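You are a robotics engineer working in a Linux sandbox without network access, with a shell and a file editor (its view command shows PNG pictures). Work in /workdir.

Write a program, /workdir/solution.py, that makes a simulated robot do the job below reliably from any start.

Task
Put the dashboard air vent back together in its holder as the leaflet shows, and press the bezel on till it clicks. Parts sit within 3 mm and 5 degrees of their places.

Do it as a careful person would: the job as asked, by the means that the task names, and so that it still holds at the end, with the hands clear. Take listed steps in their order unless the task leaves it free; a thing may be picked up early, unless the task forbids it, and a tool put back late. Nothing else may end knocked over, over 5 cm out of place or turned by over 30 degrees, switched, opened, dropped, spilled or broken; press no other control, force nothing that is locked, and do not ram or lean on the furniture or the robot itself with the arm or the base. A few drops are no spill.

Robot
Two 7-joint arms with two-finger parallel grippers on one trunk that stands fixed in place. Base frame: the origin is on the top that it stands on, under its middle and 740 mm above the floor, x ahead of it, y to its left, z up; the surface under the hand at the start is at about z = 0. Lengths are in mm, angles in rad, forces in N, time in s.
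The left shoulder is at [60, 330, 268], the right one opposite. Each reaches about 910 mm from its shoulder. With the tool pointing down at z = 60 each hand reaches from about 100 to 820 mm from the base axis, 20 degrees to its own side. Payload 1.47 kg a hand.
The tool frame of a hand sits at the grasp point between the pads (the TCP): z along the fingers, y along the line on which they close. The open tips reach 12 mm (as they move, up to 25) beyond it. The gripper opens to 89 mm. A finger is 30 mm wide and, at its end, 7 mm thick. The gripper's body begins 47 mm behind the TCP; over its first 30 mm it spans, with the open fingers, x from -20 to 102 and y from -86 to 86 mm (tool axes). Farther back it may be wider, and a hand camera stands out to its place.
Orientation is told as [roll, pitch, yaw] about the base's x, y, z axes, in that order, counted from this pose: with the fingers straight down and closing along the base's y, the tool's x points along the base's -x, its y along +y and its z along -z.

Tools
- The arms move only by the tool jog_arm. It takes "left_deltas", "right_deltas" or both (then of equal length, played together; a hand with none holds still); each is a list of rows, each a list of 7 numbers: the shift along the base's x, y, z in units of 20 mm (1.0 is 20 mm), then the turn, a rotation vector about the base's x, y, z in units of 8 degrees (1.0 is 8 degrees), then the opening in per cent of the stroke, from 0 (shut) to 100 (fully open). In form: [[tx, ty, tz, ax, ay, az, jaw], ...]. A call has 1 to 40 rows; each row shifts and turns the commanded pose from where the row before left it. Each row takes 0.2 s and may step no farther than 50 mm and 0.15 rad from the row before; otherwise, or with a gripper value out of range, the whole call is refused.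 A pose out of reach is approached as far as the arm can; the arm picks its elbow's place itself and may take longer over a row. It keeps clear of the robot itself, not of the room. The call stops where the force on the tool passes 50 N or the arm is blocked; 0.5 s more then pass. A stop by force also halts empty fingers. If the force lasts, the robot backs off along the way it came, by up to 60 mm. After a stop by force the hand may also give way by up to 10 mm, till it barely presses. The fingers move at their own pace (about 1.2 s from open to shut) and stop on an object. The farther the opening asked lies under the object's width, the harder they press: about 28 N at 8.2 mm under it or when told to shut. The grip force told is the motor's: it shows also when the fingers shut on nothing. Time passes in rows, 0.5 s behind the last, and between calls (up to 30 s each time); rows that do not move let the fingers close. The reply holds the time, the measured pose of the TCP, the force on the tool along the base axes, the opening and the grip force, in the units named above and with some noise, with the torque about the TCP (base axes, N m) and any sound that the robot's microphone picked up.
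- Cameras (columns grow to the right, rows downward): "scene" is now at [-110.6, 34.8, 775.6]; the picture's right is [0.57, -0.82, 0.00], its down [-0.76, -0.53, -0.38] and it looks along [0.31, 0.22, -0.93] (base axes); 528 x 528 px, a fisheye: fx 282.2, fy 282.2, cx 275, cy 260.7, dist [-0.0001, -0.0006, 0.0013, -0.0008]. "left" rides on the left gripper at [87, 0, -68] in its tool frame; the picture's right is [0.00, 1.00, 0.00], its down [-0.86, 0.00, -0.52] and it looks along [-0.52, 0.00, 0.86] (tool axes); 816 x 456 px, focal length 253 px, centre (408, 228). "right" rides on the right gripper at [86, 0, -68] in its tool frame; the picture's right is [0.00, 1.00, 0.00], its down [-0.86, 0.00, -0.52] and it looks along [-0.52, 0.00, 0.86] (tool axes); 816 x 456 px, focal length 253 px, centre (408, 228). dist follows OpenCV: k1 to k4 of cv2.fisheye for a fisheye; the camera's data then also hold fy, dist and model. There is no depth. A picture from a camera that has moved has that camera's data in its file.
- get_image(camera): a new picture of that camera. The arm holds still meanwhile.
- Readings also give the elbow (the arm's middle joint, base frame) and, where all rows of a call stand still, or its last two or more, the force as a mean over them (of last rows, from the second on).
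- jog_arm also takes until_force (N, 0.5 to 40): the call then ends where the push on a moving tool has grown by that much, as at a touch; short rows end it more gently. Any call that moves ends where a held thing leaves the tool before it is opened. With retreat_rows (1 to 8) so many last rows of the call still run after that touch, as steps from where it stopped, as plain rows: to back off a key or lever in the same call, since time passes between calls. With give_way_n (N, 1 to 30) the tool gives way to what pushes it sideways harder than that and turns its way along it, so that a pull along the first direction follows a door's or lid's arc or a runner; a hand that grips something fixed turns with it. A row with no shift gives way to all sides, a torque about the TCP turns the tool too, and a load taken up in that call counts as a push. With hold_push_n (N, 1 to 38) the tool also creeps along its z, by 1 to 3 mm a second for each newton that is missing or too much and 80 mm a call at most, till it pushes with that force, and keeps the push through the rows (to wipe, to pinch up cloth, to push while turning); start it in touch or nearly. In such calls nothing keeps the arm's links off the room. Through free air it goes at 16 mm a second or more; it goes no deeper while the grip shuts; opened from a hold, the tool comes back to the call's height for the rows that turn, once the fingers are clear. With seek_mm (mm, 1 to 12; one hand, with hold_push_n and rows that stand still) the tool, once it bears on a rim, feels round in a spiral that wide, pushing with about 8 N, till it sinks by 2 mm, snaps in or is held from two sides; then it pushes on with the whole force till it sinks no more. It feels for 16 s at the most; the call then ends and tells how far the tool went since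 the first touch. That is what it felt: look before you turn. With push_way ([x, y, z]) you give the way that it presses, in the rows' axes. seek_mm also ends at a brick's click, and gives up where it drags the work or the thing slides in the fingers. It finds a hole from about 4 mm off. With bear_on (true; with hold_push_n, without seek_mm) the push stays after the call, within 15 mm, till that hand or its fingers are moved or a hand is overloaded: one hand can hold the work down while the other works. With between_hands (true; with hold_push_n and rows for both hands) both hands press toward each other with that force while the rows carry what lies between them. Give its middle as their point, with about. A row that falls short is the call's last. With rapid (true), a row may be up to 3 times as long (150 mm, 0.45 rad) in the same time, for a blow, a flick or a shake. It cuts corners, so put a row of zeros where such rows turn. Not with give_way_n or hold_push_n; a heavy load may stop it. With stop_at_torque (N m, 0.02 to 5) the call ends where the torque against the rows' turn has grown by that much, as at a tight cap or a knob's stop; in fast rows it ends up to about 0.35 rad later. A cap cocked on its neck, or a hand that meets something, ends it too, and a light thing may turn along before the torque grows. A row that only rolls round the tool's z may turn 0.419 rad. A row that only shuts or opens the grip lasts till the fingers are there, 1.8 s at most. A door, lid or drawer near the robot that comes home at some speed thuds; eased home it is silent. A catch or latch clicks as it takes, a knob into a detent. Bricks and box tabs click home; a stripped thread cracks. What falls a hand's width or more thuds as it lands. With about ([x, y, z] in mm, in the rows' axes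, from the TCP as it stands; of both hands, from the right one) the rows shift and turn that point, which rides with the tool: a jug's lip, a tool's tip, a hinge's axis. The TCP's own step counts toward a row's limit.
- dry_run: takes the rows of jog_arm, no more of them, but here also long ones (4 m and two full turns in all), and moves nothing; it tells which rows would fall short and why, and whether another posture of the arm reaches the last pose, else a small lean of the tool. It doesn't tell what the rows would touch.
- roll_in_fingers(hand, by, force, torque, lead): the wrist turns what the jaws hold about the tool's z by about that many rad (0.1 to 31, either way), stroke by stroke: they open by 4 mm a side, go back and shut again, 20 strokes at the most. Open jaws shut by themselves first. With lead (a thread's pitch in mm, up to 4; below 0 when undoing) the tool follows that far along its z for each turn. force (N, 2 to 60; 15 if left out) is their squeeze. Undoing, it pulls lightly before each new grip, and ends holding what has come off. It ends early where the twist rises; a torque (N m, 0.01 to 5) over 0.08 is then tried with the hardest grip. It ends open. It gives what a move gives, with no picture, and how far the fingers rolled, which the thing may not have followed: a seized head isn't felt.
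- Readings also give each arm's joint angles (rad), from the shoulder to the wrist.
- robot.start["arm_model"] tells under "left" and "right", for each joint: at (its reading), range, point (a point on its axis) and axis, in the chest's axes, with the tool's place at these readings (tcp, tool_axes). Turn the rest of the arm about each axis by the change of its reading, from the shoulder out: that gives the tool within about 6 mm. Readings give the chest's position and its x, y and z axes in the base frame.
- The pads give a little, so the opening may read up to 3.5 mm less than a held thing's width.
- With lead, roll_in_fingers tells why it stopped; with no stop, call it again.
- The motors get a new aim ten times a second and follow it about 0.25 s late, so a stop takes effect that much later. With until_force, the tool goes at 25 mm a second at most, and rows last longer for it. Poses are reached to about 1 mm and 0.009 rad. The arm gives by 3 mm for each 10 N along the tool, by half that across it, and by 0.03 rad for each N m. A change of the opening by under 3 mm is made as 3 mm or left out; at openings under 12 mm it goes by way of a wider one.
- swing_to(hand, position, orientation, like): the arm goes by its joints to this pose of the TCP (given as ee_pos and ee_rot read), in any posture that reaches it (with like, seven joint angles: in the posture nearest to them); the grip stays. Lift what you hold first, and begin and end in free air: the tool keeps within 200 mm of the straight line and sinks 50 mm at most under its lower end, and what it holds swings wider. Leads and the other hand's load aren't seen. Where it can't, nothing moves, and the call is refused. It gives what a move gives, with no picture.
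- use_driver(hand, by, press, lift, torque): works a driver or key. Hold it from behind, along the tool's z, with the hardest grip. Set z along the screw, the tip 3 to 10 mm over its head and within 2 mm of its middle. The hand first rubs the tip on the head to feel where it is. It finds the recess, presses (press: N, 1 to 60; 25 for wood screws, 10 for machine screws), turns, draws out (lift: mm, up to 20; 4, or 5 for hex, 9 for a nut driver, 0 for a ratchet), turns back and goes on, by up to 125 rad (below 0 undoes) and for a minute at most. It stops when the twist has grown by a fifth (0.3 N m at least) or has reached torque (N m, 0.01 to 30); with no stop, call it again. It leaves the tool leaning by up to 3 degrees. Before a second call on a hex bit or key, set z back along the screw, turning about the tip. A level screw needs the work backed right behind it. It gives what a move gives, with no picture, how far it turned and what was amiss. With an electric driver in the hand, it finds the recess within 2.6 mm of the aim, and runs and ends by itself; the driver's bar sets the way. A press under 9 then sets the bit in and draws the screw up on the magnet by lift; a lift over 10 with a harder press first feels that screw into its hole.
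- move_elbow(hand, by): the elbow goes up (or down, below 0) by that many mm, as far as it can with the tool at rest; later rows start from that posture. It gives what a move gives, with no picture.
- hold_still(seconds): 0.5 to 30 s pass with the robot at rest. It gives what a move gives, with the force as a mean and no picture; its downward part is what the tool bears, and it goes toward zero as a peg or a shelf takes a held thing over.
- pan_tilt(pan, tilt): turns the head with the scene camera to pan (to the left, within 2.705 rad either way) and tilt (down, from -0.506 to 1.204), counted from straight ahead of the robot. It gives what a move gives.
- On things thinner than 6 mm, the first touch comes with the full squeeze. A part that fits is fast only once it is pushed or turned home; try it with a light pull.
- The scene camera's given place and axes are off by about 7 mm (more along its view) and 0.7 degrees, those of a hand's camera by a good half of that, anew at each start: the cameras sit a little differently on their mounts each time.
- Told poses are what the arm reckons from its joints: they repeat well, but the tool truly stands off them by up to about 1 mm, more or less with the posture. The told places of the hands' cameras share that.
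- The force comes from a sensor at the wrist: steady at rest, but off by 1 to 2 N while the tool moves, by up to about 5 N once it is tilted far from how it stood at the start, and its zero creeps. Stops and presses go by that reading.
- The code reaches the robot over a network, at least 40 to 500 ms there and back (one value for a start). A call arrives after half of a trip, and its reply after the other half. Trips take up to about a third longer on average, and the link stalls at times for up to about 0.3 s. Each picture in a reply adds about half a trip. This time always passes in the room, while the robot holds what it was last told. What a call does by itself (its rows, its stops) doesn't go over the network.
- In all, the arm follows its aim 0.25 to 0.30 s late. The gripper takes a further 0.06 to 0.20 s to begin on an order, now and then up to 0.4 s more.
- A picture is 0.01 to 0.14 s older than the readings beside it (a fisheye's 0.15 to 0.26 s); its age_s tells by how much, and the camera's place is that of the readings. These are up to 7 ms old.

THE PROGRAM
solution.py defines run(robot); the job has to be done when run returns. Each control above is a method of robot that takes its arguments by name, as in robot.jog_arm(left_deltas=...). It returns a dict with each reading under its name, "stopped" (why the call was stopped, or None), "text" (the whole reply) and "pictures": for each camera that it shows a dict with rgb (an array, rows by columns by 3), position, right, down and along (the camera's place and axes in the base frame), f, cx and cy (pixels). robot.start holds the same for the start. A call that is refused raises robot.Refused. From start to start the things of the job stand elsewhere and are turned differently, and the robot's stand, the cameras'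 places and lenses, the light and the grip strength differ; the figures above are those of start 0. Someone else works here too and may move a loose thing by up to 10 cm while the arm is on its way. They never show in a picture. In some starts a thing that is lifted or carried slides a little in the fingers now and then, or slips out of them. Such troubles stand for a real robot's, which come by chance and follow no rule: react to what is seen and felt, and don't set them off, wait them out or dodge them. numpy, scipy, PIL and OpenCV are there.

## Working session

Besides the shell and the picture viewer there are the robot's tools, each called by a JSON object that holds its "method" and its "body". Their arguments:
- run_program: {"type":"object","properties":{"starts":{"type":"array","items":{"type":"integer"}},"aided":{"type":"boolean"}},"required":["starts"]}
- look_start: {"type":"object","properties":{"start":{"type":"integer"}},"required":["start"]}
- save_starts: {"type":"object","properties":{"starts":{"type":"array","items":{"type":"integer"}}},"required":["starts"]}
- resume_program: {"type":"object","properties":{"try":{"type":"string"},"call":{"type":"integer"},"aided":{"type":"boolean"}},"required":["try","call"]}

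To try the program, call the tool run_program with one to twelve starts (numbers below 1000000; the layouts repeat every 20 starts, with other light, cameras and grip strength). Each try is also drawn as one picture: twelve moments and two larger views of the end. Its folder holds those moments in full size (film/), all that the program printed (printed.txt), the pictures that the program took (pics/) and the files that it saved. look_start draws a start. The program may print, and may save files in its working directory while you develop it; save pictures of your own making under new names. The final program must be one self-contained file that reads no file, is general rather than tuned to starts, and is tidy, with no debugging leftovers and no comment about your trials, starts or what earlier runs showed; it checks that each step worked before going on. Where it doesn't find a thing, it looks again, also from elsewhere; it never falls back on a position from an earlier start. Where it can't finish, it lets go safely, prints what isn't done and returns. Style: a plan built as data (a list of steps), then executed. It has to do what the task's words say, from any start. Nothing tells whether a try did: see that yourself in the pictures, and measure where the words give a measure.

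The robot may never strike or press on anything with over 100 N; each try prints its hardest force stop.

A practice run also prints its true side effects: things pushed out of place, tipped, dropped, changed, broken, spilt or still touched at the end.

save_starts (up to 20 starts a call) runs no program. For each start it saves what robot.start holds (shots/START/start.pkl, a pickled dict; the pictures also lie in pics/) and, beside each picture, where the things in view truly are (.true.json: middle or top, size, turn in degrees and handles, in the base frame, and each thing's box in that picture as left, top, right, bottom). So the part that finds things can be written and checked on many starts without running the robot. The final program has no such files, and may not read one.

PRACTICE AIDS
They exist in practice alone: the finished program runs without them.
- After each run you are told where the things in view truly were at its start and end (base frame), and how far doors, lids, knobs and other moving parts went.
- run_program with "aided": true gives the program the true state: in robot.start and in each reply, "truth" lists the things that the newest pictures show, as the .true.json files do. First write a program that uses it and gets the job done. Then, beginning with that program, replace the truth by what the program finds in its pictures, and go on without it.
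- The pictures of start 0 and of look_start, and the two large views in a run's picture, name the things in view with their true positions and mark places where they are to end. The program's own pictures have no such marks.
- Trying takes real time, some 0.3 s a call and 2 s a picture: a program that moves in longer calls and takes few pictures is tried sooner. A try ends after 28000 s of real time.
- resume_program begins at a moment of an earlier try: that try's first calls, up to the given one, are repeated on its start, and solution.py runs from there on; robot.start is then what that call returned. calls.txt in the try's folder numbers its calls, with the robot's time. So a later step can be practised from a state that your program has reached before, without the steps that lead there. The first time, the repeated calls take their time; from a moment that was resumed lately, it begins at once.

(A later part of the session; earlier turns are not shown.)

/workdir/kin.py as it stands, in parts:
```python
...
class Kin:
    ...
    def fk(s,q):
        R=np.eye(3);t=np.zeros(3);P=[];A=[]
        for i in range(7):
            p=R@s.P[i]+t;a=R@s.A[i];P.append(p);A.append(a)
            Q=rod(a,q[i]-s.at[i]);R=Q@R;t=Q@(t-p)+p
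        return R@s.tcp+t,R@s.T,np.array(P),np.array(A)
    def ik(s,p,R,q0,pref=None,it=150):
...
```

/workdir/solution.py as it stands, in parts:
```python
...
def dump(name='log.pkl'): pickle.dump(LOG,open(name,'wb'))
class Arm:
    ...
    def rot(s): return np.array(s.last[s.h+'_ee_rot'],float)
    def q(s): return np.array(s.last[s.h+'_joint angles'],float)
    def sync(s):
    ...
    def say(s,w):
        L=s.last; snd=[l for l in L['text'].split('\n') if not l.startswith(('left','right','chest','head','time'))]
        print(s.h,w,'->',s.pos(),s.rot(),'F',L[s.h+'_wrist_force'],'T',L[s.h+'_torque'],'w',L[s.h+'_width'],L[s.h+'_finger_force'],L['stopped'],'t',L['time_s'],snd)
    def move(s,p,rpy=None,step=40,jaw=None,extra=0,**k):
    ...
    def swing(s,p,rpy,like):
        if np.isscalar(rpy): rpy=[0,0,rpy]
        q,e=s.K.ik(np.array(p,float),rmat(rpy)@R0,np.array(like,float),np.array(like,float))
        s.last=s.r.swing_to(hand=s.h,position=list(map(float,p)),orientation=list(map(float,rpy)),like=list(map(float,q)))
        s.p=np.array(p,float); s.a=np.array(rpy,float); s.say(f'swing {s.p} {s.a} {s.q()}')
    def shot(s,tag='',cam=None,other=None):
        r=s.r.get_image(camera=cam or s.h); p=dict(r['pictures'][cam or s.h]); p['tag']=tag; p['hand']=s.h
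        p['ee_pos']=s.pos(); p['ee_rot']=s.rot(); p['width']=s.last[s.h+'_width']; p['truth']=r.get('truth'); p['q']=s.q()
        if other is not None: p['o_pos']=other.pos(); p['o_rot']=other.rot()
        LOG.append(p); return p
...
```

```bash
cd /workdir && cat > aided1.py <<'EOF'
import numpy as np, pickle, math
from scipy.spatial.transform import Rotation as Rot
PI=math.pi
R0=np.diag([-1.,1.,-1.])
np.set_printoptions(precision=2,suppress=True,linewidth=200)
def rmat(rpy): return Rot.from_euler('xyz',rpy).as_matrix()
def near(a,ref,per): return a+per*round((ref-a)/per)
LOG=[]
class Rig:
    def __init__(s,robot): s.r=robot; s.last=robot.start; s.truth=robot.start.get('truth')
    def call(s,name,**k):
        r=getattr(s.r,name)(**k)
        if r.get('truth') is not None: s.truth=r['truth']
        if name!='get_image':
            s.last=r; LOG.append(dict(kind=name,reply={a:b for a,b in r.items() if a!='pictures'}))
            for l in r['text'].split('\n'):
                if l.startswith(('heard','stopped')): print('      !',r['time_s'],l[:110])
        return r
    def find(s,n): return [t for t in s.truth if n in t['name']]
class Arm:
    def __init__(s,rig,hand): s.g=rig; s.h=hand; s.jaw=100; s.a=np.zeros(3); s.sync()
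    def rd(s,k): return np.array(s.g.last[s.h+'_'+k],float)
    def pos(s): return s.rd('ee_pos')
    def rot(s): a=s.rd('ee_rot'); a[2]=near(a[2],s.a[2],2*PI); return a
    def sync(s): s.a=s.rot(); s.p=s.pos()
    def move(s,p,rpy=None,step=40,mm=None,**k):
        if mm is not None: s.jaw=min(100,mm/.887)
        if rpy is None: rpy=s.a
        if np.isscalar(rpy): rpy=[0,0,rpy]
        p=np.array(p,float); b=np.array(rpy,float); a=s.a; d=p-s.p
        n=max(1,math.ceil(np.linalg.norm(d)/step),math.ceil(np.linalg.norm(b-a)/0.135)); rows=[]
        for i in range(n):
            rv=Rot.from_matrix(rmat(a+(b-a)*(i+1)/n)@rmat(a+(b-a)*i/n).T).as_rotvec()
            rows.append(list(map(float,[*(d/n/20),*(np.degrees(rv)/8),s.jaw])))
        for i in range(0,n,40):
            r=s.g.call('jog_arm',**{s.h+'_deltas':rows[i:i+40]},**k)
            if r['stopped']: break
        p0=s.p; s.p=p; s.a=b
        if r['stopped']:
            if 'row\'s line' in r['stopped'] and np.linalg.norm(d)>0:
                t=np.clip((s.pos()-p0)@d/(d@d),0,1); s.p=p0+t*d; s.a=a+t*(b-a)
            else:
                f=np.clip((s.pos()-p0)@d/(d@d+1e-9),0,1); s.a=a+f*(b-a); s.sync()
        elif np.linalg.norm(s.pos()-p)>3: print('      short',s.h,p,s.pos(),s.rot(),s.rd('joint angles'))
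        return r['stopped']
    def settle(s,p,yaw,tol=0.3,tag=''):
        p=np.array(p,float); es=[]
        for i in range(4):
            e=p-s.pos(); ea=np.array([0,0,yaw])-s.rot(); es.append(np.r_[e,ea*100].round(1).tolist())
            if np.abs(e[:2]).max()<tol and abs(e[2])<0.8 and np.abs(ea).max()<0.005 or i==3: break
            q=s.p+e; b=s.a+ea
            rv=np.degrees(Rot.from_matrix(rmat(b)@rmat(s.a).T).as_rotvec())/8
            rows=[[*((e+[0,0,3])/20),*rv,s.jaw],[0,0,0,0,0,0,s.jaw],[0,0,-1.5/20,0,0,0,s.jaw],[0,0,-1.5/20,0,0,0,s.jaw]]
            r=s.g.call('jog_arm',**{s.h+'_deltas':[list(map(float,x)) for x in rows]}); s.p=q; s.a=b
            if r['stopped']: s.sync(); break
        print('   settle',tag,es)
    def grip(s,mm):
        s.jaw=min(100,mm/.887); s.g.call('jog_arm',**{s.h+'_deltas':[[0,0,0,0,0,0,s.jaw]]}); return float(s.rd('width'))
    def shot(s,tag):
        r=s.g.call('get_image',camera=s.h); p={k:v for k,v in r['pictures'][s.h].items() if k!='rgb'}
        p.update(kind='pic',tag=tag,hand=s.h,ee_pos=s.pos(),ee_rot=s.rot(),width=float(s.rd('width')),truth=r.get('truth'),q=s.rd('joint angles')); LOG.append(p)
def pose(t): return np.array(t['centre'],float),math.radians(t['yaw'])
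def closest(g,name,p):
    return min(g.find(name),key=lambda t:np.linalg.norm(np.array(t['centre'])-p))
def held(A,name,tag):
    t=closest(A.g,name,A.pos()-[0,0,25]); d=(np.array(t['centre'])-A.pos())@(rmat(A.rot())@R0)
    print('   held',tag,d,'tilt',t.get('tilt'),'yaw',t.get('yaw'),'w',A.rd('width'),A.rd('finger_force'))
def spot(g,x,y):
    c,a=pose(g.find('housing')[0]); a+=PI/2
    return c[:2]+np.array([[math.cos(a),-math.sin(a)],[math.sin(a),math.cos(a)]])@[x,y],a
def pick(A,name,p0,ref,dyaw,opening,zg,zh):
    g=A.g; c=p0; t=closest(g,name,c); c,a=pose(t)
    for i in range(3):
        yaw=near(a+dyaw,ref,PI); A.move([c[0],c[1],130],yaw,mm=opening); A.shot('over '+name)
        t=closest(g,name,c); c2,a=pose(t); d=np.linalg.norm(c2-c); c=c2
        if d<2: break
        print('   MOVED',name,d,c)
    for i in range(3):
        yaw=near(a+dyaw,ref,PI); A.move([c[0],c[1],zh],yaw); A.settle([c[0],c[1],zh],yaw,tag='hover'); A.shot('hover '+name)
        t=closest(g,name,c); c2,a=pose(t); d=np.linalg.norm(c2-c); c=c2
        if d<2: break
        print('   MOVED LATE',name,d,c); A.move([*A.p[:2],130])
    st=A.move([*A.p[:2],A.p[2]+zg-A.pos()[2]],step=3,until_force=4); print('   at grip',A.pos()-[c[0],c[1],zg],st and 'STOP')
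    w=A.grip(0); held(A,name,'gripped'); A.move([*A.p[:2],zh],step=10); A.shot('lifted '+name); held(A,name,'lifted')
    A.move([*A.p[:2],140],step=25); return float(A.rd('width'))
def place(A,name,xy,dyaw,zh,zmid,zend,zok,rel):
    g=A.g; p,a=spot(g,*xy); yaw=a+dyaw
    A.move([*p,140],yaw)
    if A.rd('width')<1: print('   LOST',name); A.shot('lost'); print([ (t['name'],t['centre'],t['yaw'],t['tilt']) for t in g.find(name)]); return False
    A.move([*p,zh],yaw,step=8); A.settle([*p,zh],yaw,tag='above'); A.shot('above '+name); held(A,name,'above')
    if A.rd('width')<1: print('   LOST',name); return False
    p,a=spot(g,*xy); u=-np.array([math.cos(yaw),math.sin(yaw)])
    if 'wheel' in name: u=np.array([-u[1],u[0]])
    t=closest(g,name,A.pos()-[0,0,25]); off=(np.array(t['centre'])-A.pos())[:2]@u
    if abs(off)>1.5: p=p-off*u
    for d in (0,1.2,-1.2,2.4,-2.4,3.6,-3.6):
        q=p+d*u
        st=A.move([*(A.p[:2]+q-A.pos()[:2]),zmid],step=2.5,until_force=3)
        if not st:
            A.settle([*q,zmid],yaw,tag='mid'); st=A.move([*A.p[:2],A.p[2]+zend-A.pos()[2]],step=1.5,until_force=3)
        print('   down',d,A.pos()-[*q,0],st and 'STOP','F',A.rd('wrist_force'),A.rd('torque')); held(A,name,'down')
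        if A.pos()[2]<zok: break
        A.shot('stuck '+name); A.move([*A.p[:2],zh],step=5)
    A.grip(rel); A.move([*A.p[:2],135],step=8); A.shot('put '+name)
    t=closest(g,name,np.r_[p,65]); print('   PUT',name,np.array(t['centre'])-np.r_[spot(g,*xy)[0],0],t['yaw'],t['tilt']); return True
def press(A):
    p,a=spot(A.g,0,0); A.grip(45); A.move([*p,122],a-PI/2,step=6); A.settle([*p,122],a-PI/2,tag='press')
    A.move([*A.p[:2],110],step=1.5,until_force=3); print('   touch',A.pos()); shift=np.zeros(2)
    for F in (8,12,16,20,24,28,32,36,38):
        rows=[[shift[0]/20/2,shift[1]/20/2,0,0,0,0,A.jaw]]*2+[[0,0,0,0,0,0,A.jaw]]*6
        r=A.g.call('jog_arm',right_deltas=[list(map(float,x)) for x in rows],hold_push_n=F); f=A.rd('wrist_force')
        print('   push',F,shift,A.pos(),A.rot(),f,A.rd('torque'),A.rd('width'))
        if 'heard' in r['text'] or r['stopped']: break
        shift=f[:2]*0.3
    A.move(A.p+[0,0,30],step=6); A.sync(); A.move([*p,150],a-PI/2)
def run(robot):
  try:
    g=Rig(robot); A=Arm(g,'right'); B=Arm(g,'left')
    A.move([230,40,270],0); A.shot('survey'); T0=list(g.truth)
    p,a=spot(g,0,0)
    for dx,yaw in ((25,0),(0,-PI/2),(-25,-PI)): A.move([p[0]+dx,p[1],130],yaw); A.shot('cal')
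    vanes=sorted([np.array(t['centre'],float) for t in T0 if 'vane' in t['name']],key=lambda c:-c[0])
    for c,x in zip(vanes,(11,-11)):
        print('VANE'); A.move([250,p[1]-200,200],-PI/2); A.shot('tray')
        pick(A,'vane',c,-PI/2,0,13,40.5,66); place(A,'vane',(x,15),-PI/2,124,111.5,100.5,104.5,6)
        A.move([p[0]-20,p[1],140],-PI,mm=89); A.shot('check vane')
    A.move([290,p[1]-300,200],-PI/2)
    B.move([230,520,270],-PI/2,mm=13)
    g.call('swing_to',hand='left',position=[220,470,220],orientation=[0,0,-PI/2],like=[0.2,-0.485,-0.789,2.611,2.716,-0.932,-1.279]); B.p=np.array([220.,470,220]); B.a=np.array([0,0,-PI/2]); print('swing',B.rd('joint angles'))
    B.grip(89); B.move([p[0],p[1]+230,200],-PI/2); B.shot('survey')
    slats=sorted([np.array(t['centre'],float) for t in g.find('slat')],key=lambda c:(round((c[1]-p[1]-240)/200+.5),-c[0]))
    for dx,dy,yaw in ((0,0,-PI/2),(-10,0,-3*PI/4),(-25,0,-PI)): B.move([p[0]+dx,p[1]+dy,130],yaw); B.shot('cal')
    for k,c in enumerate(slats):
        print('SLAT',k,c)
        if k: B.move([p[0],p[1]+230,160],-PI/2)
        B.shot('tray') if k else (B.move([p[0],p[1]+230,160],-PI/2),B.shot('tray'))
        pick(B,'slat',c,-PI/2,0,13,40.5,66); place(B,'slat',(0,-37.5+21*k),-PI,124,111.5,100.5,104.5,6)
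        B.move([p[0],p[1]-37.5+21*k,135],-PI/2); B.shot('check slat')
    B.move([p[0]+20,p[1]+280,200],-PI/2)
    print('WHEEL'); A.move([250,p[1]-260,200],-PI/2,mm=89); A.shot('tray')
    pick(A,'wheel',pose(g.find('wheel')[0])[0],-PI,PI/2,22,53,80); place(A,'wheel',(0,-66),-PI,130,118,106,110,18)
    A.move([p[0],p[1]-40,140],-PI/2,mm=89); A.shot('check wheel')
    print('BEZEL'); A.move([250,p[1]-260,200],-PI/2); A.shot('tray')
    pick(A,'bezel',pose(g.find('bezel')[0])[0],-PI/2,0,66,28.4,60); place(A,'bezel',(0,0),-PI/2,128,118,105,111.5,70)
    press(A); A.shot('end'); A.move([p[0]-20,p[1],140],-PI,mm=89); A.shot('end')
    print([(t['name'][-5:],t['centre'],t['tilt']) for t in g.truth if 'tilt' in t])
  finally: pickle.dump(LOG,open('log.pkl','wb'))
EOF
cp aided1.py solution.py
```

```text
(no output)
```

{"method": "run_program", "body": {"starts": [17], "aided": true}}

```text
start 17: the program crashed; ended at 115 s after 66 calls; force stops 0; side effects: none; picture: runs/010_start17/film.png
truly, at the start (base frame, mm): silver slat middle [208.0, 439.0, 15.0], turned -101.0 degrees; silver slat middle [252.0, 430.0, 15.0], turned -101.0 degrees; silver slat middle [296.0, 422.0, 15.0], turned -101.0 degrees; silver slat middle [192.0, 357.0, 15.0], turned -101.0 degrees; silver slat middle [236.0, 348.0, 15.0], turned -101.0 degrees; silver slat middle [280.0, 339.0, 15.0], turned -101.0 degrees; white vane middle [187.0, -76.0, 15.0], turned -90.0 degrees; white vane middle [227.0, -76.0, 15.0], turned -90.0 degrees; red thumb wheel middle [209.0, -194.0, 22.0], turned -90.0 degrees; black bezel middle [301.0, -110.0, 11.0], turned -90.0 degrees; air vent leaflet middle [550.0, 95.0, 133.0], turned -86.0 degrees; vent housing middle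 [250.0, 150.0, 51.0], turned -90.0 degrees; vent holder middle [250.0, 150.0, 19.0], turned -90.0 degrees; grey parts tray middle [255.0, -110.0, 7.0], turned -90.0 degrees; garage door section middle [826.0, 39.0, 427.0], turned to -0.0 degrees (shut 0.0, open 95.0)
truly, at the end (base frame, mm): silver slat middle [208.0, 439.0, 15.0], turned -101.0 degrees; silver slat middle [252.0, 430.0, 15.0], turned -101.0 degrees; silver slat middle [296.0, 422.0, 15.0], turned -101.0 degrees; silver slat middle [192.0, 357.0, 15.0], turned -101.0 degrees; silver slat middle [236.0, 348.0, 15.0], turned -101.0 degrees; silver slat middle [280.0, 339.0, 15.0], turned -101.0 degrees; white vane middle [260.0, 165.0, 46.0], turned -90.0 degrees; red thumb wheel middle [209.0, -194.0, 22.0], turned -90.0 degrees; black bezel middle [301.0, -110.0, 11.0], turned -90.0 degrees; grey parts tray middle [255.0, -110.0, 7.0], turned -90.0 degrees; blue parts tray middle [244.0, 389.0, 6.0], turned -101.0 degrees; vent housing middle [249.0, 150.0, 51.0], turned -90.0 degrees; vent holder middle [250.0, 150.0, 19.0], turned -90.0 degrees; teal towel middle [504.0, -395.0, 20.0], its own corners [[523.0, -391.0, 1.0], [574.0, -454.0, 1.0], [517.0, -434.0, 51.0], [437.0, -300.0, 1.0]], 29% lying open; air vent leaflet middle [550.0, 95.0, 133.0], turned -86.0 degrees
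truly, parts that move: garage door section turns from 0 (shut) to 95 (open) degrees: -0 at the start, -0 to -0 on the way, -0 at the end
VANE
   settle hover [[-0.1, 1.0, 0.1, 0.4, 0.2, 0.0], [0.2, -0.4, 0.1, -0.5, -0.2, 0.0], [0.0, -0.5, -0.4, 0.1, 0.0, 0.0], [-0.5, 0.6, 0.3, 0.1, 0.0, 0.0]]
   at grip [ 0.7 -0.1  0.1] None
   held gripped [ 0.1   0.33 25.6 ] tilt 0 yaw -90.0 w 3.1 25.4
   held lifted [ 0.5  -0.27 26.3 ] tilt 0 yaw -90.0 w 3.1 24.7
   settle above [[0.2, 1.1, 0.2, 0.3, 0.2, 0.0], [-0.1, -0.3, -0.1, -0.5, 0.0, -0.1], [0.3, -0.3, 0.4, 0.2, 0.0, 0.0], [-0.3, 0.3, -0.3, 0.2, 0.0, 0.0]]
   held above [ 0.3  -0.25 25.3 ] tilt 0 yaw -90.0 w 3.1 25.4
   settle mid [[0.3, -0.5, 0.7, 0.2, 0.0, 0.0], [0.1, -0.1, -0.2, 0.2, 0.0, 0.0]]
   down 0 [  0.3   0.3 100.5] None F [ 0.3 -0.2 -0.4] [0.05 0.06 0.02]
   held down [-0.3  -0.25 25.5 ] tilt 0 yaw -90.0 w 3.1 25.2
   PUT vane [ 0.  1. 46.] -90.0 0
VANE
   settle hover [[-0.9, 1.1, -0.3, 0.2, 0.0, 0.2], [0.8, 0.1, 0.5, 0.2, -0.2, 0.2], [-0.1, -0.5, -0.3, -0.2, 0.5, -0.7], [0.1, 0.7, 0.4, 0.0, -0.2, 0.3]]
   at grip [ 0.2 -0.8  0.1] None
   held gripped [ 0.42 -0.3  25.8 ] tilt 0 yaw -90.0 w 3.1 25.4
   held lifted [ 0.82 -0.2  25.6 ] tilt 0 yaw -90.0 w 3.1 25.2
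   settle above [[-0.1, 1.4, 0.8, 0.0, -0.4, 0.1], [-0.5, -0.5, -0.7, -0.2, 0.5, 0.3], [0.6, 0.2, -0.1, 0.0, -0.2, -0.6], [-0.5, -0.3, 0.8, 0.0, -0.2, 0.3]]
   held above [ 0.65 -0.5  25.2 ] tilt 0 yaw -90.0 w 3.1 25.0
   settle mid [[0.2, 0.1, 0.4, 0.2, -0.2, 0.3]]
   down 0 [ -0.6  -0.2 100.7] None F [0.4 0.2 0. ] [-0.02  0.04  0.02]
   held down [ 0.15 -0.35 25.7 ] tilt 0 yaw -90.0 w 3.1 25.1
   PUT vane [ 0.  0. 46.] -90.0 0
Traceback (most recent call last):
  File "solution.py", line 129, in run
    g.call('swing_to',hand='left',position=[220,470,220],orientation=[0,0,-PI/2],like=[0.2,-0.485,-0.789,2.611,2.716,-0.932,-1.279]); B.p=np.array([220.,470,220]); B.a=np.array([0,0,-PI/2]); print('swing',B.rd('joint angles'))
    ~~~~~~^^^^^^^^^^^^^^^^^^^^^^^^^^^^^^^^^^^^^^^^^^^^^^^^^^^^^^^^^^^^^^^^^^^^^^^^^^^^^^^^^^^^^^^^^^^^^^^^^^^^^^^^^^^^^^^^^^^^^^^^^^
  File "solution.py", line 12, in call
    r=getattr(s.r,name)(**k)
Refused: it found no way there; nothing moved
```

```bash
cd /workdir && wc runs/00[3-7]_start0/printed.txt; sed -n '/^def run/,$p' runs/006_start0/solution.py; cut -c1-170 runs/006_start0/printed.txt | head -90
```

```text
   36   242  2018 runs/003_start0/printed.txt
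   51   632  4085 runs/004_start0/printed.txt
   64  2112 10975 runs/005_start0/printed.txt
   71  1305  6659 runs/006_start0/printed.txt
   20   692  3431 runs/007_start0/printed.txt
  242  4983 27168 total
def run(robot):
    np.set_printoptions(precision=3,suppress=True,linewidth=200)
    A=Arm(robot,'right'); B=Arm(robot,'left')
    K={h:Kin(robot.start,h) for h in('left','right')}
    A.move([300,0,200],[0,0,0],jaw=20)
    def raw(a,d,n=1,extra=0,**k):
        row=[d[0]/20/n,d[1]/20/n,d[2]/20/n,0,0,(np.degrees(d[3])/8/n if len(d)>3 else 0),a.jaw]
        a.last=robot.jog_arm(**{a.h+'_deltas':[row]*n+[[0,0,0,0,0,0,a.jaw]]*extra},**k); print('raw',d,n,extra,'->',a.pos(),a.rot(),a.last['time_s'])
    for i in range(3): raw(A,[0,0,0])
    for i in range(8): raw(A,[0.3,0,0])
    for i in range(8): raw(A,[-0.3,0,0])
    for i in range(4): raw(A,[0,0,0,0.003])
    for i in range(3): raw(A,[0,0,-20]); raw(A,[0,0,20])
    for i in range(3): raw(A,[0,0,-20],5,2); raw(A,[0,0,20],5,2)
    for i in range(3): A.last=robot.hold_still(seconds=0.5); print(A.pos(),A.rot())
    for i in range(4): A.move([300,10,180],[0,0,0])
    A.move([300,-200,250],[0,0,0],jaw=20)
    B.move([300,500,250],[0,0,-PI/2],jaw=15)
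    def swing(a,p,rpy,like):
        try:
            a.last=robot.swing_to(hand=a.h,position=list(map(float,p)),orientation=list(map(float,rpy)),like=list(map(float,like))); a.yaw=a.rot()[2]
            print('swing',p,a.pos(),a.rot(),a.last[a.h+'_joint angles'],a.last[a.h+'_elbow'],a.last['stopped'],a.last['time_s']); return True
        except robot.Refused as e: print('refused',p,e); return False
    def dry(a,p,yaw):
        r=robot.dry_run(**{a.h+'_deltas':a.rows(p,[0,0,yaw],step=30)}); print('dry',p,round(yaw,2),r['text'])
    q,e=K['left'].ik(np.array([230,390,150.]),rmat([0,0,-PI/2])@R0,[0.5,-.4,-1,2.9,2.4,-.6,-1.3],np.array([0.5,-.4,-1,2.9,2.4,-.6,-1.3])); print(q,e)
    if swing(B,[230,390,150],[0,0,-PI/2],q):
        B.shot('',cam='scene')
        for p in([205,348,28],[190,340,28],[149,445,28],[295,432,28],[250,217,90],[200,317,90],[200,540,28]):
            for y in(-PI/2,-PI,-1.5*PI): dry(B,p,y)
        B.move([205,348,60],[0,0,-PI/2]); B.shot(); B.shot('',cam='scene')
        B.move([250,348,160],[0,0,-PI/2]); B.move([250,217,130],[0,0,-PI]); B.shot(); B.shot('',cam='scene')
    dump()
right to [300   0 200] [0 0 0] -> [299.5, -0.6, 200.0] [-0.002, -0.002, -0.002] F [0.1, 0.4, -0.2] w 17.7 None t 1.6 q [0.602, -0.183, 0.328, 2.311, 0.066, 1.005, -2.251]
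raw [0, 0, 0] 1 0 -> [299.5  -0.6 200. ] [-0.002  0.    -0.002] 2.4
raw [0, 0, 0] 1 0 -> [299.6  -0.6 200. ] [-0.002  0.    -0.002] 3.2
raw [0, 0, 0] 1 0 -> [299.5  -0.6 200. ] [-0.002  0.    -0.002] 4.0
raw [0.3, 0, 0] 1 0 -> [299.5  -0.6 200. ] [-0.002  0.    -0.002] 4.8
raw [0.3, 0, 0] 1 0 -> [300.7   0.2 200.1] [-0.002  0.    -0.002] 5.6
raw [0.3, 0, 0] 1 0 -> [300.6   0.2 199.9] [-0.002  0.    -0.002] 6.4
raw [0.3, 0, 0] 1 0 -> [300.6   0.2 200. ] [-0.002  0.    -0.002] 7.2
raw [0.3, 0, 0] 1 0 -> [300.6   0.2 200. ] [-0.002  0.    -0.002] 8.0
raw [0.3, 0, 0] 1 0 -> [302.  -0. 200.] [-0.002  0.    -0.002] 8.8
raw [0.3, 0, 0] 1 0 -> [301.9   0.1 199.9] [-0.002  0.    -0.002] 9.6
raw [0.3, 0, 0] 1 0 -> [301.8   0.1 199.9] [-0.002  0.    -0.002] 10.4
raw [-0.3, 0, 0] 1 0 -> [301.8   0.1 199.9] [-0.002  0.    -0.002] 11.2
raw [-0.3, 0, 0] 1 0 -> [301.9   0.1 199.9] [-0.002  0.    -0.002] 12.0
raw [-0.3, 0, 0] 1 0 -> [301.9   0.1 199.9] [-0.002  0.    -0.002] 12.8
raw [-0.3, 0, 0] 1 0 -> [300.3   0.3 199.8] [-0.002  0.    -0.002] 13.7
raw [-0.3, 0, 0] 1 0 -> [300.5   0.3 199.9] [-0.002  0.    -0.002] 14.5
raw [-0.3, 0, 0] 1 0 -> [300.5   0.3 199.9] [-0.002  0.    -0.002] 15.3
raw [-0.3, 0, 0] 1 0 -> [300.5   0.3 199.9] [-0.002  0.    -0.002] 16.1
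raw [-0.3, 0, 0] 1 0 -> [299.6  -0.5 199.7] [-0.002  0.001 -0.002] 16.9
raw [0, 0, 0, 0.003] 1 0 -> [299.7  -0.4 199.8] [-0.002  0.    -0.002] 17.7
raw [0, 0, 0, 0.003] 1 0 -> [299.7  -0.5 199.7] [-0.002  0.     0.007] 18.5
raw [0, 0, 0, 0.003] 1 0 -> [299.6  -0.5 199.7] [-0.002  0.     0.007] 19.3
raw [0, 0, 0, 0.003] 1 0 -> [299.7  -0.5 199.7] [-0.002  0.     0.007] 20.1
raw [0, 0, -20] 1 0 -> [299.6  -0.3 180.2] [-0.002  0.002  0.007] 20.9
raw [0, 0, 20] 1 0 -> [299.6  -0.2 199.8] [0.    0.    0.007] 21.7
raw [0, 0, -20] 1 0 -> [299.5   0.1 180.4] [-0.002  0.002  0.007] 22.7
raw [0, 0, 20] 1 0 -> [299.5  -0.1 200.2] [0.    0.    0.007] 23.5
raw [0, 0, -20] 1 0 -> [299.7  -0.2 179.6] [-0.002  0.002  0.007] 24.3
raw [0, 0, 20] 1 0 -> [299.5  -0.3 200.7] [0.    0.    0.007] 25.1
raw [0, 0, -20] 5 2 -> [299.8  -0.4 179.9] [-0.002  0.002  0.007] 27.1
raw [0, 0, 20] 5 2 -> [299.7   0.1 200. ] [-0.002  0.     0.007] 29.2
raw [0, 0, -20] 5 2 -> [299.8  -0.1 180.2] [-0.002  0.002  0.007] 31.2
raw [0, 0, 20] 5 2 -> [299.9  -0.1 200.5] [-0.002  0.     0.007] 33.1
raw [0, 0, -20] 5 2 -> [300.   -0.1 180. ] [-0.002  0.002  0.007] 35.2
raw [0, 0, 20] 5 2 -> [300.   -0.1 200.3] [-0.002  0.     0.007] 37.2
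[300.   -0.1 200.2] [-0.002  0.     0.007]
[300.   -0.1 200.3] [-0.002  0.     0.007]
[300.   -0.1 200.2] [-0.002  0.     0.007]
right to [300  10 180] [0 0 0] -> [299.6, 10.5, 180.0] [0.0, -0.002, 0.005] F [-0.1, 0.2, 0.4] w 17.7 None t 41.2 q [0.611, -0.126, 0.339, 2.316, 0.051, 0.944, -2.231]
right to [300  10 180] [0 0 0] -> [300.2, 9.4, 180.1] [0.002, -0.001, -0.003] F [-0.2, 0.3, 0.2] w 17.7 None t 42.0 q [0.609, -0.129, 0.339, 2.32, 0.052, 0.941, -2.224]
right to [300  10 180] [0 0 0] -> [299.6, 10.4, 179.6] [-0.002, 0.003, 0.001] F [-0.4, -0.2, 0.0] w 17.7 None t 42.9 q [0.611, -0.122, 0.339, 2.313, 0.052, 0.949, -2.227]
right to [300  10 180] [0 0 0] -> [300.2, 9.6, 179.7] [-0.002, 0.002, 0.001] F [0.1, 0.1, 0.1] w 17.7 None t 43.7 q [0.609, -0.126, 0.337, 2.316, 0.052, 0.946, -2.229]
right to [ 300 -200  250] [0 0 0] -> [299.7, -200.1, 250.3] [0.005, -0.002, 0.003] F [0.0, 0.1, 0.2] w 17.7 None t 45.5 q [0.497, -0.723, -0.002, 2.59, 0.002, 1.271, -2.6
left to [300 500 250] [ 0.     0.    -1.571] -> [300.1, 499.9, 249.9] [-0.004, -0.003, -1.571] F [-0.1, -0.1, 0.0] w 13.3 None t 48.5 q [-0.904, -0.649, 0.236, 2.531, 0.1
[ 0.673 -0.552 -0.711  2.673  2.708 -0.951 -1.268] 4.277284154210265e-11
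swing [230, 390, 150] [229.6 389.4 149.8] [ 0.     0.    -1.574] [0.693, -0.562, -0.721, 2.677, 2.697, -0.956, -1.251] [-12.0, 434.9, 536.9] None 52.5
dry [205, 348, 28] -1.57 every row is in reach
dry [205, 348, 28] -3.14 every row is in reach
dry [205, 348, 28] -4.71 left hand would fall short: row 23, 24 (row 23: the arm would meet the robot's body; short by 4.0 mm and 0.087 rad; another posture of the arm re
dry [190, 340, 28] -1.57 left hand would fall short: row 5 (row 5: the arm would meet the robot's body; short by 28.0 mm and 0.0 rad; no clear posture reaches the last po
dry [190, 340, 28] -3.14 every row is in reach
dry [190, 340, 28] -4.71 left hand would fall short: row 21, 22, 23, 24 (row 21: the arm would meet the robot's body; short by 5.0 mm and 0.122 rad; no clear posture reac
dry [149, 445, 28] -1.57 every row is in reach
dry [149, 445, 28] -3.14 every row is in reach
dry [149, 445, 28] -4.71 left hand would fall short: row 19, 20, 21, 22, 23, 24 (row 19: the arm would meet the robot's body; short by 6.0 mm and 0.122 rad; another postu
dry [295, 432, 28] -1.57 every row is in reach
dry [295, 432, 28] -3.14 every row is in reach
dry [295, 432, 28] -4.71 left hand would fall short: row 21, 22, 23, 24 (row 21: joint 6, 7 at its end (1 is at the shoulder); short by 6.0 mm and 0.122 rad; another post
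dry [250, 217, 90] -1.57 every row is in reach
dry [250, 217, 90] -3.14 every row is in reach
dry [250, 217, 90] -4.71 every row is in reach
dry [200, 317, 90] -1.57 every row is in reach
dry [200, 317, 90] -3.14 every row is in reach
dry [200, 317, 90] -4.71 every row is in reach
dry [200, 540, 28] -1.57 every row is in reach
dry [200, 540, 28] -3.14 every row is in reach
dry [200, 540, 28] -4.71 left hand would fall short: row 18, 19, 20, 21, 22, 23, 24 (row 18: joint 6, 7 at its end (1 is at the shoulder); short by 9.0 mm and 0.122 rad; 
left to [205 348  60] [ 0.     0.    -1.571] -> [204.8, 349.2, 60.5] [-0.002, 0.002, -1.573] F [-0.1, 0.3, 0.0] w 13.3 None t 55.6 q [0.778, -0.34, -0.695, 2.88, 2.728, -
left to [250 348 160] [ 0.     0.    -1.571] -> [250.3, 347.4, 160.2] [0.0, 0.0, -1.564] F [-0.1, 0.0, -0.3] w 13.3 None t 57.0 q [0.806, -0.476, -0.654, 2.611, 2.791, -0
left to [250 217 130] [ 0.     0.    -3.142] -> [251.2, 216.3, 130.2] [0.002, -0.002, 3.141] F [0.2, 0.2, -0.5] w 13.3 None t 60.0 q [1.55, -0.291, -0.857, 2.545, 2.843, 
```

```bash
cd /workdir && python3 - <<'EOF'
import pickle,numpy as np
np.set_printoptions(precision=3,suppress=True,linewidth=200)
L=pickle.load(open('runs/010_start17/log.pkl','rb'))
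for e in L[:62]:
    if e['kind']=='pic': print('pic',e['tag']); continue
    r=e['reply']; print(r['time_s'],r['right_ee_pos'],r['right_ee_rot'],r['right_joint angles'])
EOF
```

```text
1.8 [229.9, 40.0, 270.0] [0.002, -0.002, -0.002] [0.93, -0.239, 0.192, 2.166, 0.047, 1.21, -2.04]
pic survey
4.6 [275.4, 150.2, 129.6] [-0.002, 0.002, 0.0] [0.942, 0.305, 0.223, 1.955, -0.086, 0.894, -1.934]
pic cal
8.6 [250.2, 150.0, 129.9] [-0.002, 0.002, -1.571] [1.169, 0.265, 0.024, 2.002, -0.005, 0.873, -0.375]
pic cal
12.7 [225.4, 150.2, 130.4] [-0.004, 0.0, 3.142] [1.333, 0.239, -0.099, 2.039, 0.031, 0.86, 1.218]
pic cal
17.1 [250.4, -50.5, 199.7] [0.0, 0.002, -1.569] [1.278, -0.438, -0.284, 2.532, -0.138, 1.035, -0.482]
pic tray
19.6 [226.9, -76.7, 129.9] [-0.004, -0.002, -1.571] [1.279, -0.447, -0.304, 2.756, -0.175, 0.824, -0.449]
pic over vane
21.6 [227.1, -77.0, 65.9] [-0.004, -0.002, -1.571] [1.29, -0.244, -0.332, 2.824, -0.147, 0.557, -0.48]
23.4 [226.8, -75.6, 65.9] [0.005, 0.002, -1.571] [1.286, -0.244, -0.325, 2.827, -0.155, 0.546, -0.466]
25.2 [227.0, -75.5, 66.4] [-0.001, 0.0, -1.571] [1.29, -0.241, -0.328, 2.822, -0.143, 0.555, -0.478]
27.1 [227.5, -76.6, 65.7] [-0.001, 0.0, -1.571] [1.286, -0.241, -0.33, 2.824, -0.145, 0.553, -0.482]
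pic hover vane
30.5 [227.7, -76.1, 40.6] [-0.001, -0.002, -1.571] [1.302, -0.136, -0.339, 2.834, -0.103, 0.44, -0.513]
32.1 [227.7, -76.1, 40.6] [-0.001, 0.0, -1.571] [1.302, -0.138, -0.339, 2.836, -0.103, 0.44, -0.513]
33.7 [227.3, -76.5, 66.3] [-0.001, 0.0, -1.571] [1.278, -0.243, -0.319, 2.824, -0.14, 0.553, -0.483]
pic lifted vane
36.0 [227.7, -76.9, 140.2] [-0.001, 0.0, -1.571] [1.281, -0.471, -0.304, 2.738, -0.176, 0.864, -0.447]
38.4 [261.1, 164.7, 139.6] [-0.001, -0.002, -1.571] [1.412, 0.318, -0.248, 1.909, 0.098, 0.93, -0.454]
39.9 [260.8, 163.9, 123.8] [-0.003, -0.002, -1.571] [1.405, 0.337, -0.239, 1.93, 0.105, 0.888, -0.459]
41.7 [261.1, 165.3, 124.1] [0.005, 0.0, -1.57] [1.408, 0.337, -0.239, 1.93, 0.096, 0.883, -0.45]
43.5 [260.7, 165.3, 123.6] [-0.002, 0.0, -1.571] [1.403, 0.34, -0.236, 1.927, 0.103, 0.888, -0.457]
45.3 [261.3, 164.7, 124.3] [-0.002, 0.0, -1.571] [1.4, 0.337, -0.236, 1.929, 0.103, 0.888, -0.457]
pic above vane
48.3 [260.7, 165.5, 110.8] [-0.002, 0.0, -1.571] [1.396, 0.36, -0.229, 1.937, 0.108, 0.857, -0.461]
50.1 [260.9, 165.1, 111.7] [-0.002, 0.0, -1.571] [1.395, 0.358, -0.227, 1.939, 0.106, 0.857, -0.461]
52.8 [261.3, 165.3, 100.5] [-0.002, 0.0, -1.571] [1.389, 0.377, -0.222, 1.946, 0.112, 0.831, -0.464]
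54.6 [261.0, 165.1, 100.7] [0.002, 0.002, -1.571] [1.391, 0.374, -0.222, 1.951, 0.11, 0.826, -0.461]
56.6 [261.0, 165.1, 135.3] [0.002, 0.002, -1.571] [1.389, 0.318, -0.223, 1.92, 0.087, 0.909, -0.445]
pic put vane
60.6 [230.0, 149.0, 139.6] [-0.002, 0.002, 3.142] [1.623, 0.246, -0.415, 2.025, 0.124, 0.892, 1.141]
pic check vane
64.7 [250.2, -51.1, 199.0] [0.002, 0.003, -1.567] [1.576, -0.499, -0.555, 2.529, -0.293, 1.061, -0.351]
pic tray
67.0 [186.9, -77.5, 129.6] [0.002, 0.005, -1.572] [1.543, -0.574, -0.464, 2.819, -0.323, 0.869, -0.213]
pic over vane
69.0 [187.9, -77.1, 66.3] [-0.002, 0.0, -1.573] [1.56, -0.346, -0.527, 2.885, -0.314, 0.581, -0.246]
70.8 [186.2, -76.1, 65.5] [-0.002, 0.002, -1.573] [1.562, -0.342, -0.524, 2.887, -0.311, 0.574, -0.241]
72.6 [187.1, -75.5, 66.3] [0.002, -0.005, -1.564] [1.595, -0.344, -0.557, 2.878, -0.335, 0.588, -0.229]
74.4 [186.9, -76.7, 65.6] [0.0, 0.002, -1.574] [1.588, -0.351, -0.559, 2.889, -0.335, 0.578, -0.227]
pic hover vane
77.9 [187.2, -76.8, 40.6] [-0.002, 0.002, -1.574] [1.618, -0.232, -0.588, 2.902, -0.293, 0.449, -0.26]
79.5 [187.3, -76.5, 40.8] [0.0, 0.003, -1.574] [1.618, -0.232, -0.588, 2.902, -0.295, 0.449, -0.26]
81.0 [187.2, -76.9, 65.6] [0.0, 0.003, -1.573] [1.578, -0.349, -0.546, 2.889, -0.328, 0.578, -0.232]
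pic lifted vane
83.4 [186.9, -76.9, 139.5] [0.0, 0.002, -1.575] [1.559, -0.597, -0.471, 2.798, -0.326, 0.915, -0.204]
85.8 [240.7, 163.9, 139.9] [-0.002, 0.003, -1.575] [1.707, 0.319, -0.527, 1.948, 0.202, 0.923, -0.49]
87.2 [240.1, 163.6, 123.2] [0.0, 0.004, -1.572] [1.695, 0.344, -0.513, 1.967, 0.218, 0.881, -0.499]
89.0 [240.5, 165.5, 124.7] [0.002, -0.005, -1.574] [1.693, 0.351, -0.511, 1.95, 0.213, 0.899, -0.492]
90.8 [239.4, 164.8, 124.1] [0.0, 0.002, -1.565] [1.691, 0.344, -0.506, 1.962, 0.215, 0.887, -0.504]
92.6 [240.5, 165.3, 123.2] [0.0, 0.002, -1.574] [1.688, 0.349, -0.506, 1.958, 0.218, 0.885, -0.497]
pic above vane
95.4 [239.8, 164.9, 111.1] [-0.002, 0.002, -1.574] [1.681, 0.367, -0.496, 1.972, 0.23, 0.855, -0.506]
98.1 [239.4, 164.8, 100.7] [-0.002, 0.002, -1.574] [1.674, 0.384, -0.485, 1.981, 0.241, 0.831, -0.513]
99.9 [239.8, 164.8, 100.9] [0.0, 0.002, -1.574] [1.674, 0.384, -0.485, 1.979, 0.241, 0.831, -0.511]
101.9 [239.7, 165.1, 134.7] [0.0, 0.004, -1.574] [1.679, 0.325, -0.496, 1.951, 0.195, 0.909, -0.482]
pic put vane
106.1 [230.6, 149.5, 139.0] [0.0, 0.0, 3.136] [1.937, 0.311, -0.757, 2.014, 0.267, 0.916, 1.044]
```

```bash
cd /workdir && cat > sw.py <<'EOF'
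from kin import *
import pickle
np.set_printoptions(precision=2,suppress=True,linewidth=200)
st=pickle.load(open('shots/17/start.pkl','rb')); K=Kin(st,'left'); print(K.rng.T)
def path(q0,q1,v=True):
    X=np.array([K.fk(q0+(q1-q0)*t)[0] for t in np.linspace(0,1,11)])
    a,b=X[0],X[-1]; t=np.clip((X-a)@(b-a)/((b-a)@(b-a)+1e-9),0,1); dev=np.linalg.norm(X-a-t[:,None]*(b-a),axis=1)
    if v: print(X.round(0).tolist())
    return dev.max(),X[:,2].min()-min(a[2],b[2]),X[:,0].max()
if __name__=='__main__':
    q0=np.array([-0.904,-0.649,0.236,2.531,0.15,1.25,1.0]); q0,e=K.ik(np.array([300,500,250.]),rmat([0,0,-PI/2])@R0,q0); print(q0,e)
    print(path(q0,np.array([0.756,-0.485,-0.789,2.611,2.716,-0.932,-1.279])))
    L=pickle.load(open('runs/010_start17/log.pkl','rb')); q0=np.array(L[-1]['reply']['left_joint angles']); print(q0,L[-1]['reply']['left_ee_pos'])
    lk=np.array([0.2,-0.485,-0.789,2.611,2.716,-0.932,-1.279]); q1,e=K.ik(np.array([220,470,220.]),rmat([0,0,-PI/2])@R0,lk,lk); print(q1,e); print(path(q0,q1))
    for s in range(0,20,2):
        d=pickle.load(open(f'shots/{s}/start.pkl','rb')); print(d['left_ee_pos'],d['left_joint angles'],d['right_ee_pos'],d['right_joint angles'])
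    print(K.fk(np.zeros(7))[2],K.fk(np.zeros(7))[3],K.fk(np.zeros(7))[0])
EOF
python3 sw.py
```

```text
[[-3.05 -2.02 -3.05 -0.05 -3.05 -1.66 -3.05]
 [ 3.05  2.06  3.05  3.16  3.05  3.11  3.05]]
[-0.86 -0.65  0.2   2.53  0.13  1.25  0.83] 1.5469745706871088e-07
[[300.0, 500.0, 250.0], [380.0, 477.0, 275.0], [439.0, 466.0, 313.0], [476.0, 473.0, 347.0], [492.0, 492.0, 362.0], [490.0, 516.0, 350.0], [473.0, 531.0, 312.0], [439.0, 526.0, 257.0], [388.0, 498.0, 201.0], [322.0, 450.0, 161.0], [250.0, 390.0, 150.0]]
(np.float64(222.41624677179703), np.float64(0.0), np.float64(491.75203841297076))
[-0.97 -0.8   0.1   2.57  0.07  1.37  0.65] [229.0, 520.4, 269.8]
[ 0.42 -0.58 -0.77  2.44  2.72 -1.18 -1.65] 4.955806250728546e-11
[[229.0, 520.0, 270.0], [321.0, 522.0, 307.0], [385.0, 533.0, 364.0], [417.0, 560.0, 417.0], [422.0, 600.0, 446.0], [408.0, 640.0, 440.0], [382.0, 665.0, 398.0], [349.0, 661.0, 336.0], [311.0, 621.0, 272.0], [267.0, 553.0, 229.0], [220.0, 470.0, 220.0]]
(np.float64(274.17947538722206), np.float64(0.0), np.float64(421.8062639059595))
[68.6, 730.6, 351.7] [-1.51, -0.262, -0.035, 1.96, -0.009, 1.443, 1.6] [462.8, 15.4, 288.1] [0.51, 0.182, 0.222, 1.649, -0.042, 1.314, -2.403]
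[68.8, 730.4, 307.9] [-1.513, -0.267, -0.031, 2.089, -0.009, 1.319, 1.6] [461.1, 44.3, 342.9] [0.663, 0.258, 0.108, 1.389, -0.028, 1.496, -2.372]
[68.5, 730.3, 300.6] [-1.524, -0.265, -0.023, 2.108, -0.007, 1.3, 1.597] [387.4, 56.1, 307.2] [0.749, 0.093, 0.124, 1.703, -0.012, 1.346, -2.265]
[68.8, 730.6, 338.9] [-1.504, -0.265, -0.04, 1.998, -0.009, 1.407, 1.602] [462.6, 8.2, 293.0] [0.529, 0.164, 0.187, 1.658, -0.031, 1.323, -2.421]
[68.5, 730.8, 285.6] [-1.497, -0.262, -0.047, 2.147, -0.012, 1.257, 1.602] [463.1, 10.2, 295.2] [0.531, 0.169, 0.188, 1.646, -0.033, 1.33, -2.417]
[69.3, 730.5, 355.5] [-1.518, -0.262, -0.026, 1.948, -0.005, 1.454, 1.599] [388.9, 46.9, 321.6] [0.78, 0.072, 0.077, 1.689, -0.005, 1.381, -2.283]
[68.6, 730.4, 386.4] [-1.511, -0.244, -0.033, 1.843, -0.007, 1.543, 1.599] [391.3, 23.3, 366.4] [0.742, 0.031, 0.079, 1.609, -0.003, 1.503, -2.32]
[67.9, 730.5, 283.9] [-1.492, -0.262, -0.052, 2.152, -0.014, 1.251, 1.604] [315.8, 55.7, 390.1] [0.902, -0.031, 0.08, 1.611, 0.002, 1.56, -2.157]
[68.0, 730.4, 364.8] [-1.522, -0.255, -0.024, 1.915, -0.007, 1.484, 1.597] [391.4, 4.2, 379.4] [0.709, -0.009, 0.08, 1.618, 0.0, 1.534, -2.351]
[68.7, 730.3, 337.9] [-1.515, -0.265, -0.03, 2.0, -0.007, 1.407, 1.599] [390.6, 23.5, 368.5] [0.742, 0.033, 0.08, 1.6, -0.003, 1.51, -2.32]
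[[  59.8   329.8   267.8 ]
 [  59.8   329.8   267.8 ]
 [  59.85  329.77  560.77]
 [ 112.33  329.79  560.83]
 [  34.82  329.83  903.31]
 [  34.82  329.83  903.31]
 [ -41.16  329.8  1000.37]] [[ 0.  0. -1.]
 [-0.  1.  0.]
 [-0.  0. -1.]
 [ 0.  1.  0.]
 [-0.  0. -1.]
 [ 0.  1.  0.]
 [-0.  0. -1.]] [ -41.11  329.81 1150.17]
```

```bash
cd /workdir && cat > sw2.py <<'EOF'
from sw import *
import itertools
def P(az,R,z): return np.array([60+R*math.cos(az),330+R*math.sin(az),z])
S=[];E=[]
for az,R,z,yaw in itertools.product((1.05,1.3,1.57),(300,350,400),(170,220,270),(0,)):
    g=np.array([-az,-0.4,0,2.3,0,1.2,az+0.0]); q,e=K.ik(P(az,R,z),rmat([0,0,yaw])@R0,g,g)
    if e<1e-3: S.append(((az,R,z,yaw),q))
for az,R,z in itertools.product((0.7,1.0,1.3),(200,250,300),(170,220)):
    g=np.array([0.9-az,-0.485,-0.789,2.611,2.716,-0.932,-1.279-az]); q,e=K.ik(P(az,R,z),rmat([0,0,-PI/2])@R0,g,g)
    if e<1e-3: E.append(((az,R,z),q))
out=[]
for (a,q0),(b,q1) in itertools.product(S,E):
    d=path(q0,q1,False); out.append((round(d[0]),round(d[1]),round(d[2]),a,b,q1))
out.sort(key=lambda o:o[0])
for o in out[:30]: print(o)
EOF
python3 sw2.py
```

```text
[[-3.05 -2.02 -3.05 -0.05 -3.05 -1.66 -3.05]
 [ 3.05  2.06  3.05  3.16  3.05  3.11  3.05]]
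(167, 0, 354, (1.05, 400, 270, 0), (1.3, 200, 170), array([-0.4 , -0.45, -0.66,  2.56,  2.81, -0.97, -2.39]))
(168, 0, 243, (1.3, 400, 170, 0), (1.3, 200, 170), array([-0.4 , -0.45, -0.66,  2.56,  2.81, -0.97, -2.39]))
(169, 0, 358, (1.05, 400, 170, 0), (1.0, 200, 170), array([-0.1 , -0.45, -0.66,  2.56,  2.81, -0.97, -2.09]))
(169, 0, 260, (1.3, 400, 220, 0), (1.3, 200, 170), array([-0.4 , -0.45, -0.66,  2.56,  2.81, -0.97, -2.39]))
(170, 0, 341, (1.05, 400, 220, 0), (1.3, 200, 170), array([-0.4 , -0.45, -0.66,  2.56,  2.81, -0.97, -2.39]))
(171, 0, 375, (1.05, 400, 220, 0), (1.0, 200, 170), array([-0.1 , -0.45, -0.66,  2.56,  2.81, -0.97, -2.09]))
(173, 0, 277, (1.3, 400, 270, 0), (1.3, 200, 170), array([-0.4 , -0.45, -0.66,  2.56,  2.81, -0.97, -2.39]))
(176, 0, 391, (1.05, 400, 270, 0), (1.0, 200, 170), array([-0.1 , -0.45, -0.66,  2.56,  2.81, -0.97, -2.09]))
(176, 0, 239, (1.3, 400, 170, 0), (1.3, 250, 170), array([-0.3 , -0.25, -0.86,  2.39,  2.9 , -0.93, -2.57]))
(177, 0, 356, (1.05, 400, 170, 0), (1.0, 250, 170), array([ 0.  , -0.25, -0.86,  2.39,  2.9 , -0.93, -2.27]))
(178, 0, 255, (1.3, 400, 220, 0), (1.3, 250, 170), array([-0.3 , -0.25, -0.86,  2.39,  2.9 , -0.93, -2.57]))
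(179, 0, 327, (1.05, 400, 170, 0), (1.3, 200, 170), array([-0.4 , -0.45, -0.66,  2.56,  2.81, -0.97, -2.39]))
(179, 0, 149, (1.57, 400, 170, 0), (1.3, 200, 170), array([-0.4 , -0.45, -0.66,  2.56,  2.81, -0.97, -2.39]))
(180, 0, 374, (1.05, 400, 220, 0), (1.0, 250, 170), array([ 0.  , -0.25, -0.86,  2.39,  2.9 , -0.93, -2.27]))
(181, 0, 233, (1.3, 350, 170, 0), (1.3, 200, 170), array([-0.4 , -0.45, -0.66,  2.56,  2.81, -0.97, -2.39]))
(181, 0, 282, (1.3, 400, 170, 0), (1.0, 200, 170), array([-0.1 , -0.45, -0.66,  2.56,  2.81, -0.97, -2.09]))
(183, 0, 340, (1.05, 350, 170, 0), (1.0, 200, 170), array([-0.1 , -0.45, -0.66,  2.56,  2.81, -0.97, -2.09]))
(183, 0, 271, (1.3, 400, 270, 0), (1.3, 250, 170), array([-0.3 , -0.25, -0.86,  2.39,  2.9 , -0.93, -2.57]))
(183, 0, 139, (1.57, 400, 170, 0), (1.3, 250, 170), array([-0.3 , -0.25, -0.86,  2.39,  2.9 , -0.93, -2.57]))
(185, 0, 394, (1.05, 400, 170, 0), (0.7, 200, 170), array([ 0.2 , -0.45, -0.66,  2.56,  2.81, -0.97, -1.79]))
(185, 0, 251, (1.3, 350, 220, 0), (1.3, 200, 170), array([-0.4 , -0.45, -0.66,  2.56,  2.81, -0.97, -2.39]))
(185, 0, 277, (1.3, 400, 170, 0), (1.0, 250, 170), array([ 0.  , -0.25, -0.86,  2.39,  2.9 , -0.93, -2.27]))
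(185, 0, 169, (1.57, 400, 220, 0), (1.3, 200, 170), array([-0.4 , -0.45, -0.66,  2.56,  2.81, -0.97, -2.39]))
(186, 0, 338, (1.05, 350, 270, 0), (1.3, 200, 170), array([-0.4 , -0.45, -0.66,  2.56,  2.81, -0.97, -2.39]))
(186, 0, 391, (1.05, 400, 270, 0), (1.0, 250, 170), array([ 0.  , -0.25, -0.86,  2.39,  2.9 , -0.93, -2.27]))
(187, 0, 357, (1.05, 350, 220, 0), (1.0, 200, 170), array([-0.1 , -0.45, -0.66,  2.56,  2.81, -0.97, -2.09]))
(187, 0, 323, (1.05, 350, 220, 0), (1.3, 200, 170), array([-0.4 , -0.45, -0.66,  2.56,  2.81, -0.97, -2.39]))
(187, 0, 353, (1.05, 400, 270, 0), (1.3, 250, 170), array([-0.3 , -0.25, -0.86,  2.39,  2.9 , -0.93, -2.57]))
(188, 0, 394, (1.05, 400, 170, 0), (0.7, 250, 170), array([ 0.3 , -0.25, -0.86,  2.39,  2.9 , -0.93, -1.97]))
(188, 0, 301, (1.3, 400, 220, 0), (1.0, 200, 170), array([-0.1 , -0.45, -0.66,  2.56,  2.81, -0.97, -2.09]))
```

```bash
cd /workdir && python3 - <<'EOF'
s=open('aided1.py').read()
a=s.index("    B.move([230,520,270]"); b=s.index("    B.grip(89); B.move([p[0],p[1]+230,200]")
s=s[:a]+"""    B.move([167,715,220],0,mm=13)
    g.call('swing_to',hand='left',position=[113.5,523,170],orientation=[0,0,-PI/2],like=[-0.4,-0.45,-0.66,2.56,2.81,-0.97,-2.39]); B.p=np.array([113.5,523,170]); B.a=np.array([0,0,-PI/2]); print('swing',B.rd('joint angles'))
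    B.move([230,500,200])
"""+s[b:]
a=s.index("    def settle"); b=s.index("    def grip")
s=s[:a]+"""    def settle(s,p,yaw,tol=0.45,tag=''):
        p=np.array(p,float); es=[]
        for i in range(4):
            e=p-s.pos(); ea=np.array([0,0,yaw])-s.rot(); es.append(np.r_[e,ea*100].round(1).tolist())
            if np.abs(e[:2]).max()<tol and abs(e[2])<0.9 and np.abs(ea).max()<0.006 or i==3: break
            e=e*0.5; ea=ea*0.4; q=s.p+e; b=s.a+ea
            rv=np.degrees(Rot.from_matrix(rmat(b)@rmat(s.a).T).as_rotvec())/8
            rows=[[*((e+[0,0,5])/20),*rv,s.jaw],[0,0,0,0,0,0,s.jaw],[0,0,-2.5/20,0,0,0,s.jaw],[0,0,-2.5/20,0,0,0,s.jaw]]
            r=s.g.call('jog_arm',**{s.h+'_deltas':[list(map(float,x)) for x in rows]}); s.p=q; s.a=b
            if r['stopped']: s.sync(); break
        print('   settle',tag,es)
"""+s[b:]
open('aided1.py','w').write(s)
EOF
cp aided1.py solution.py
```

```text
(no output)
```

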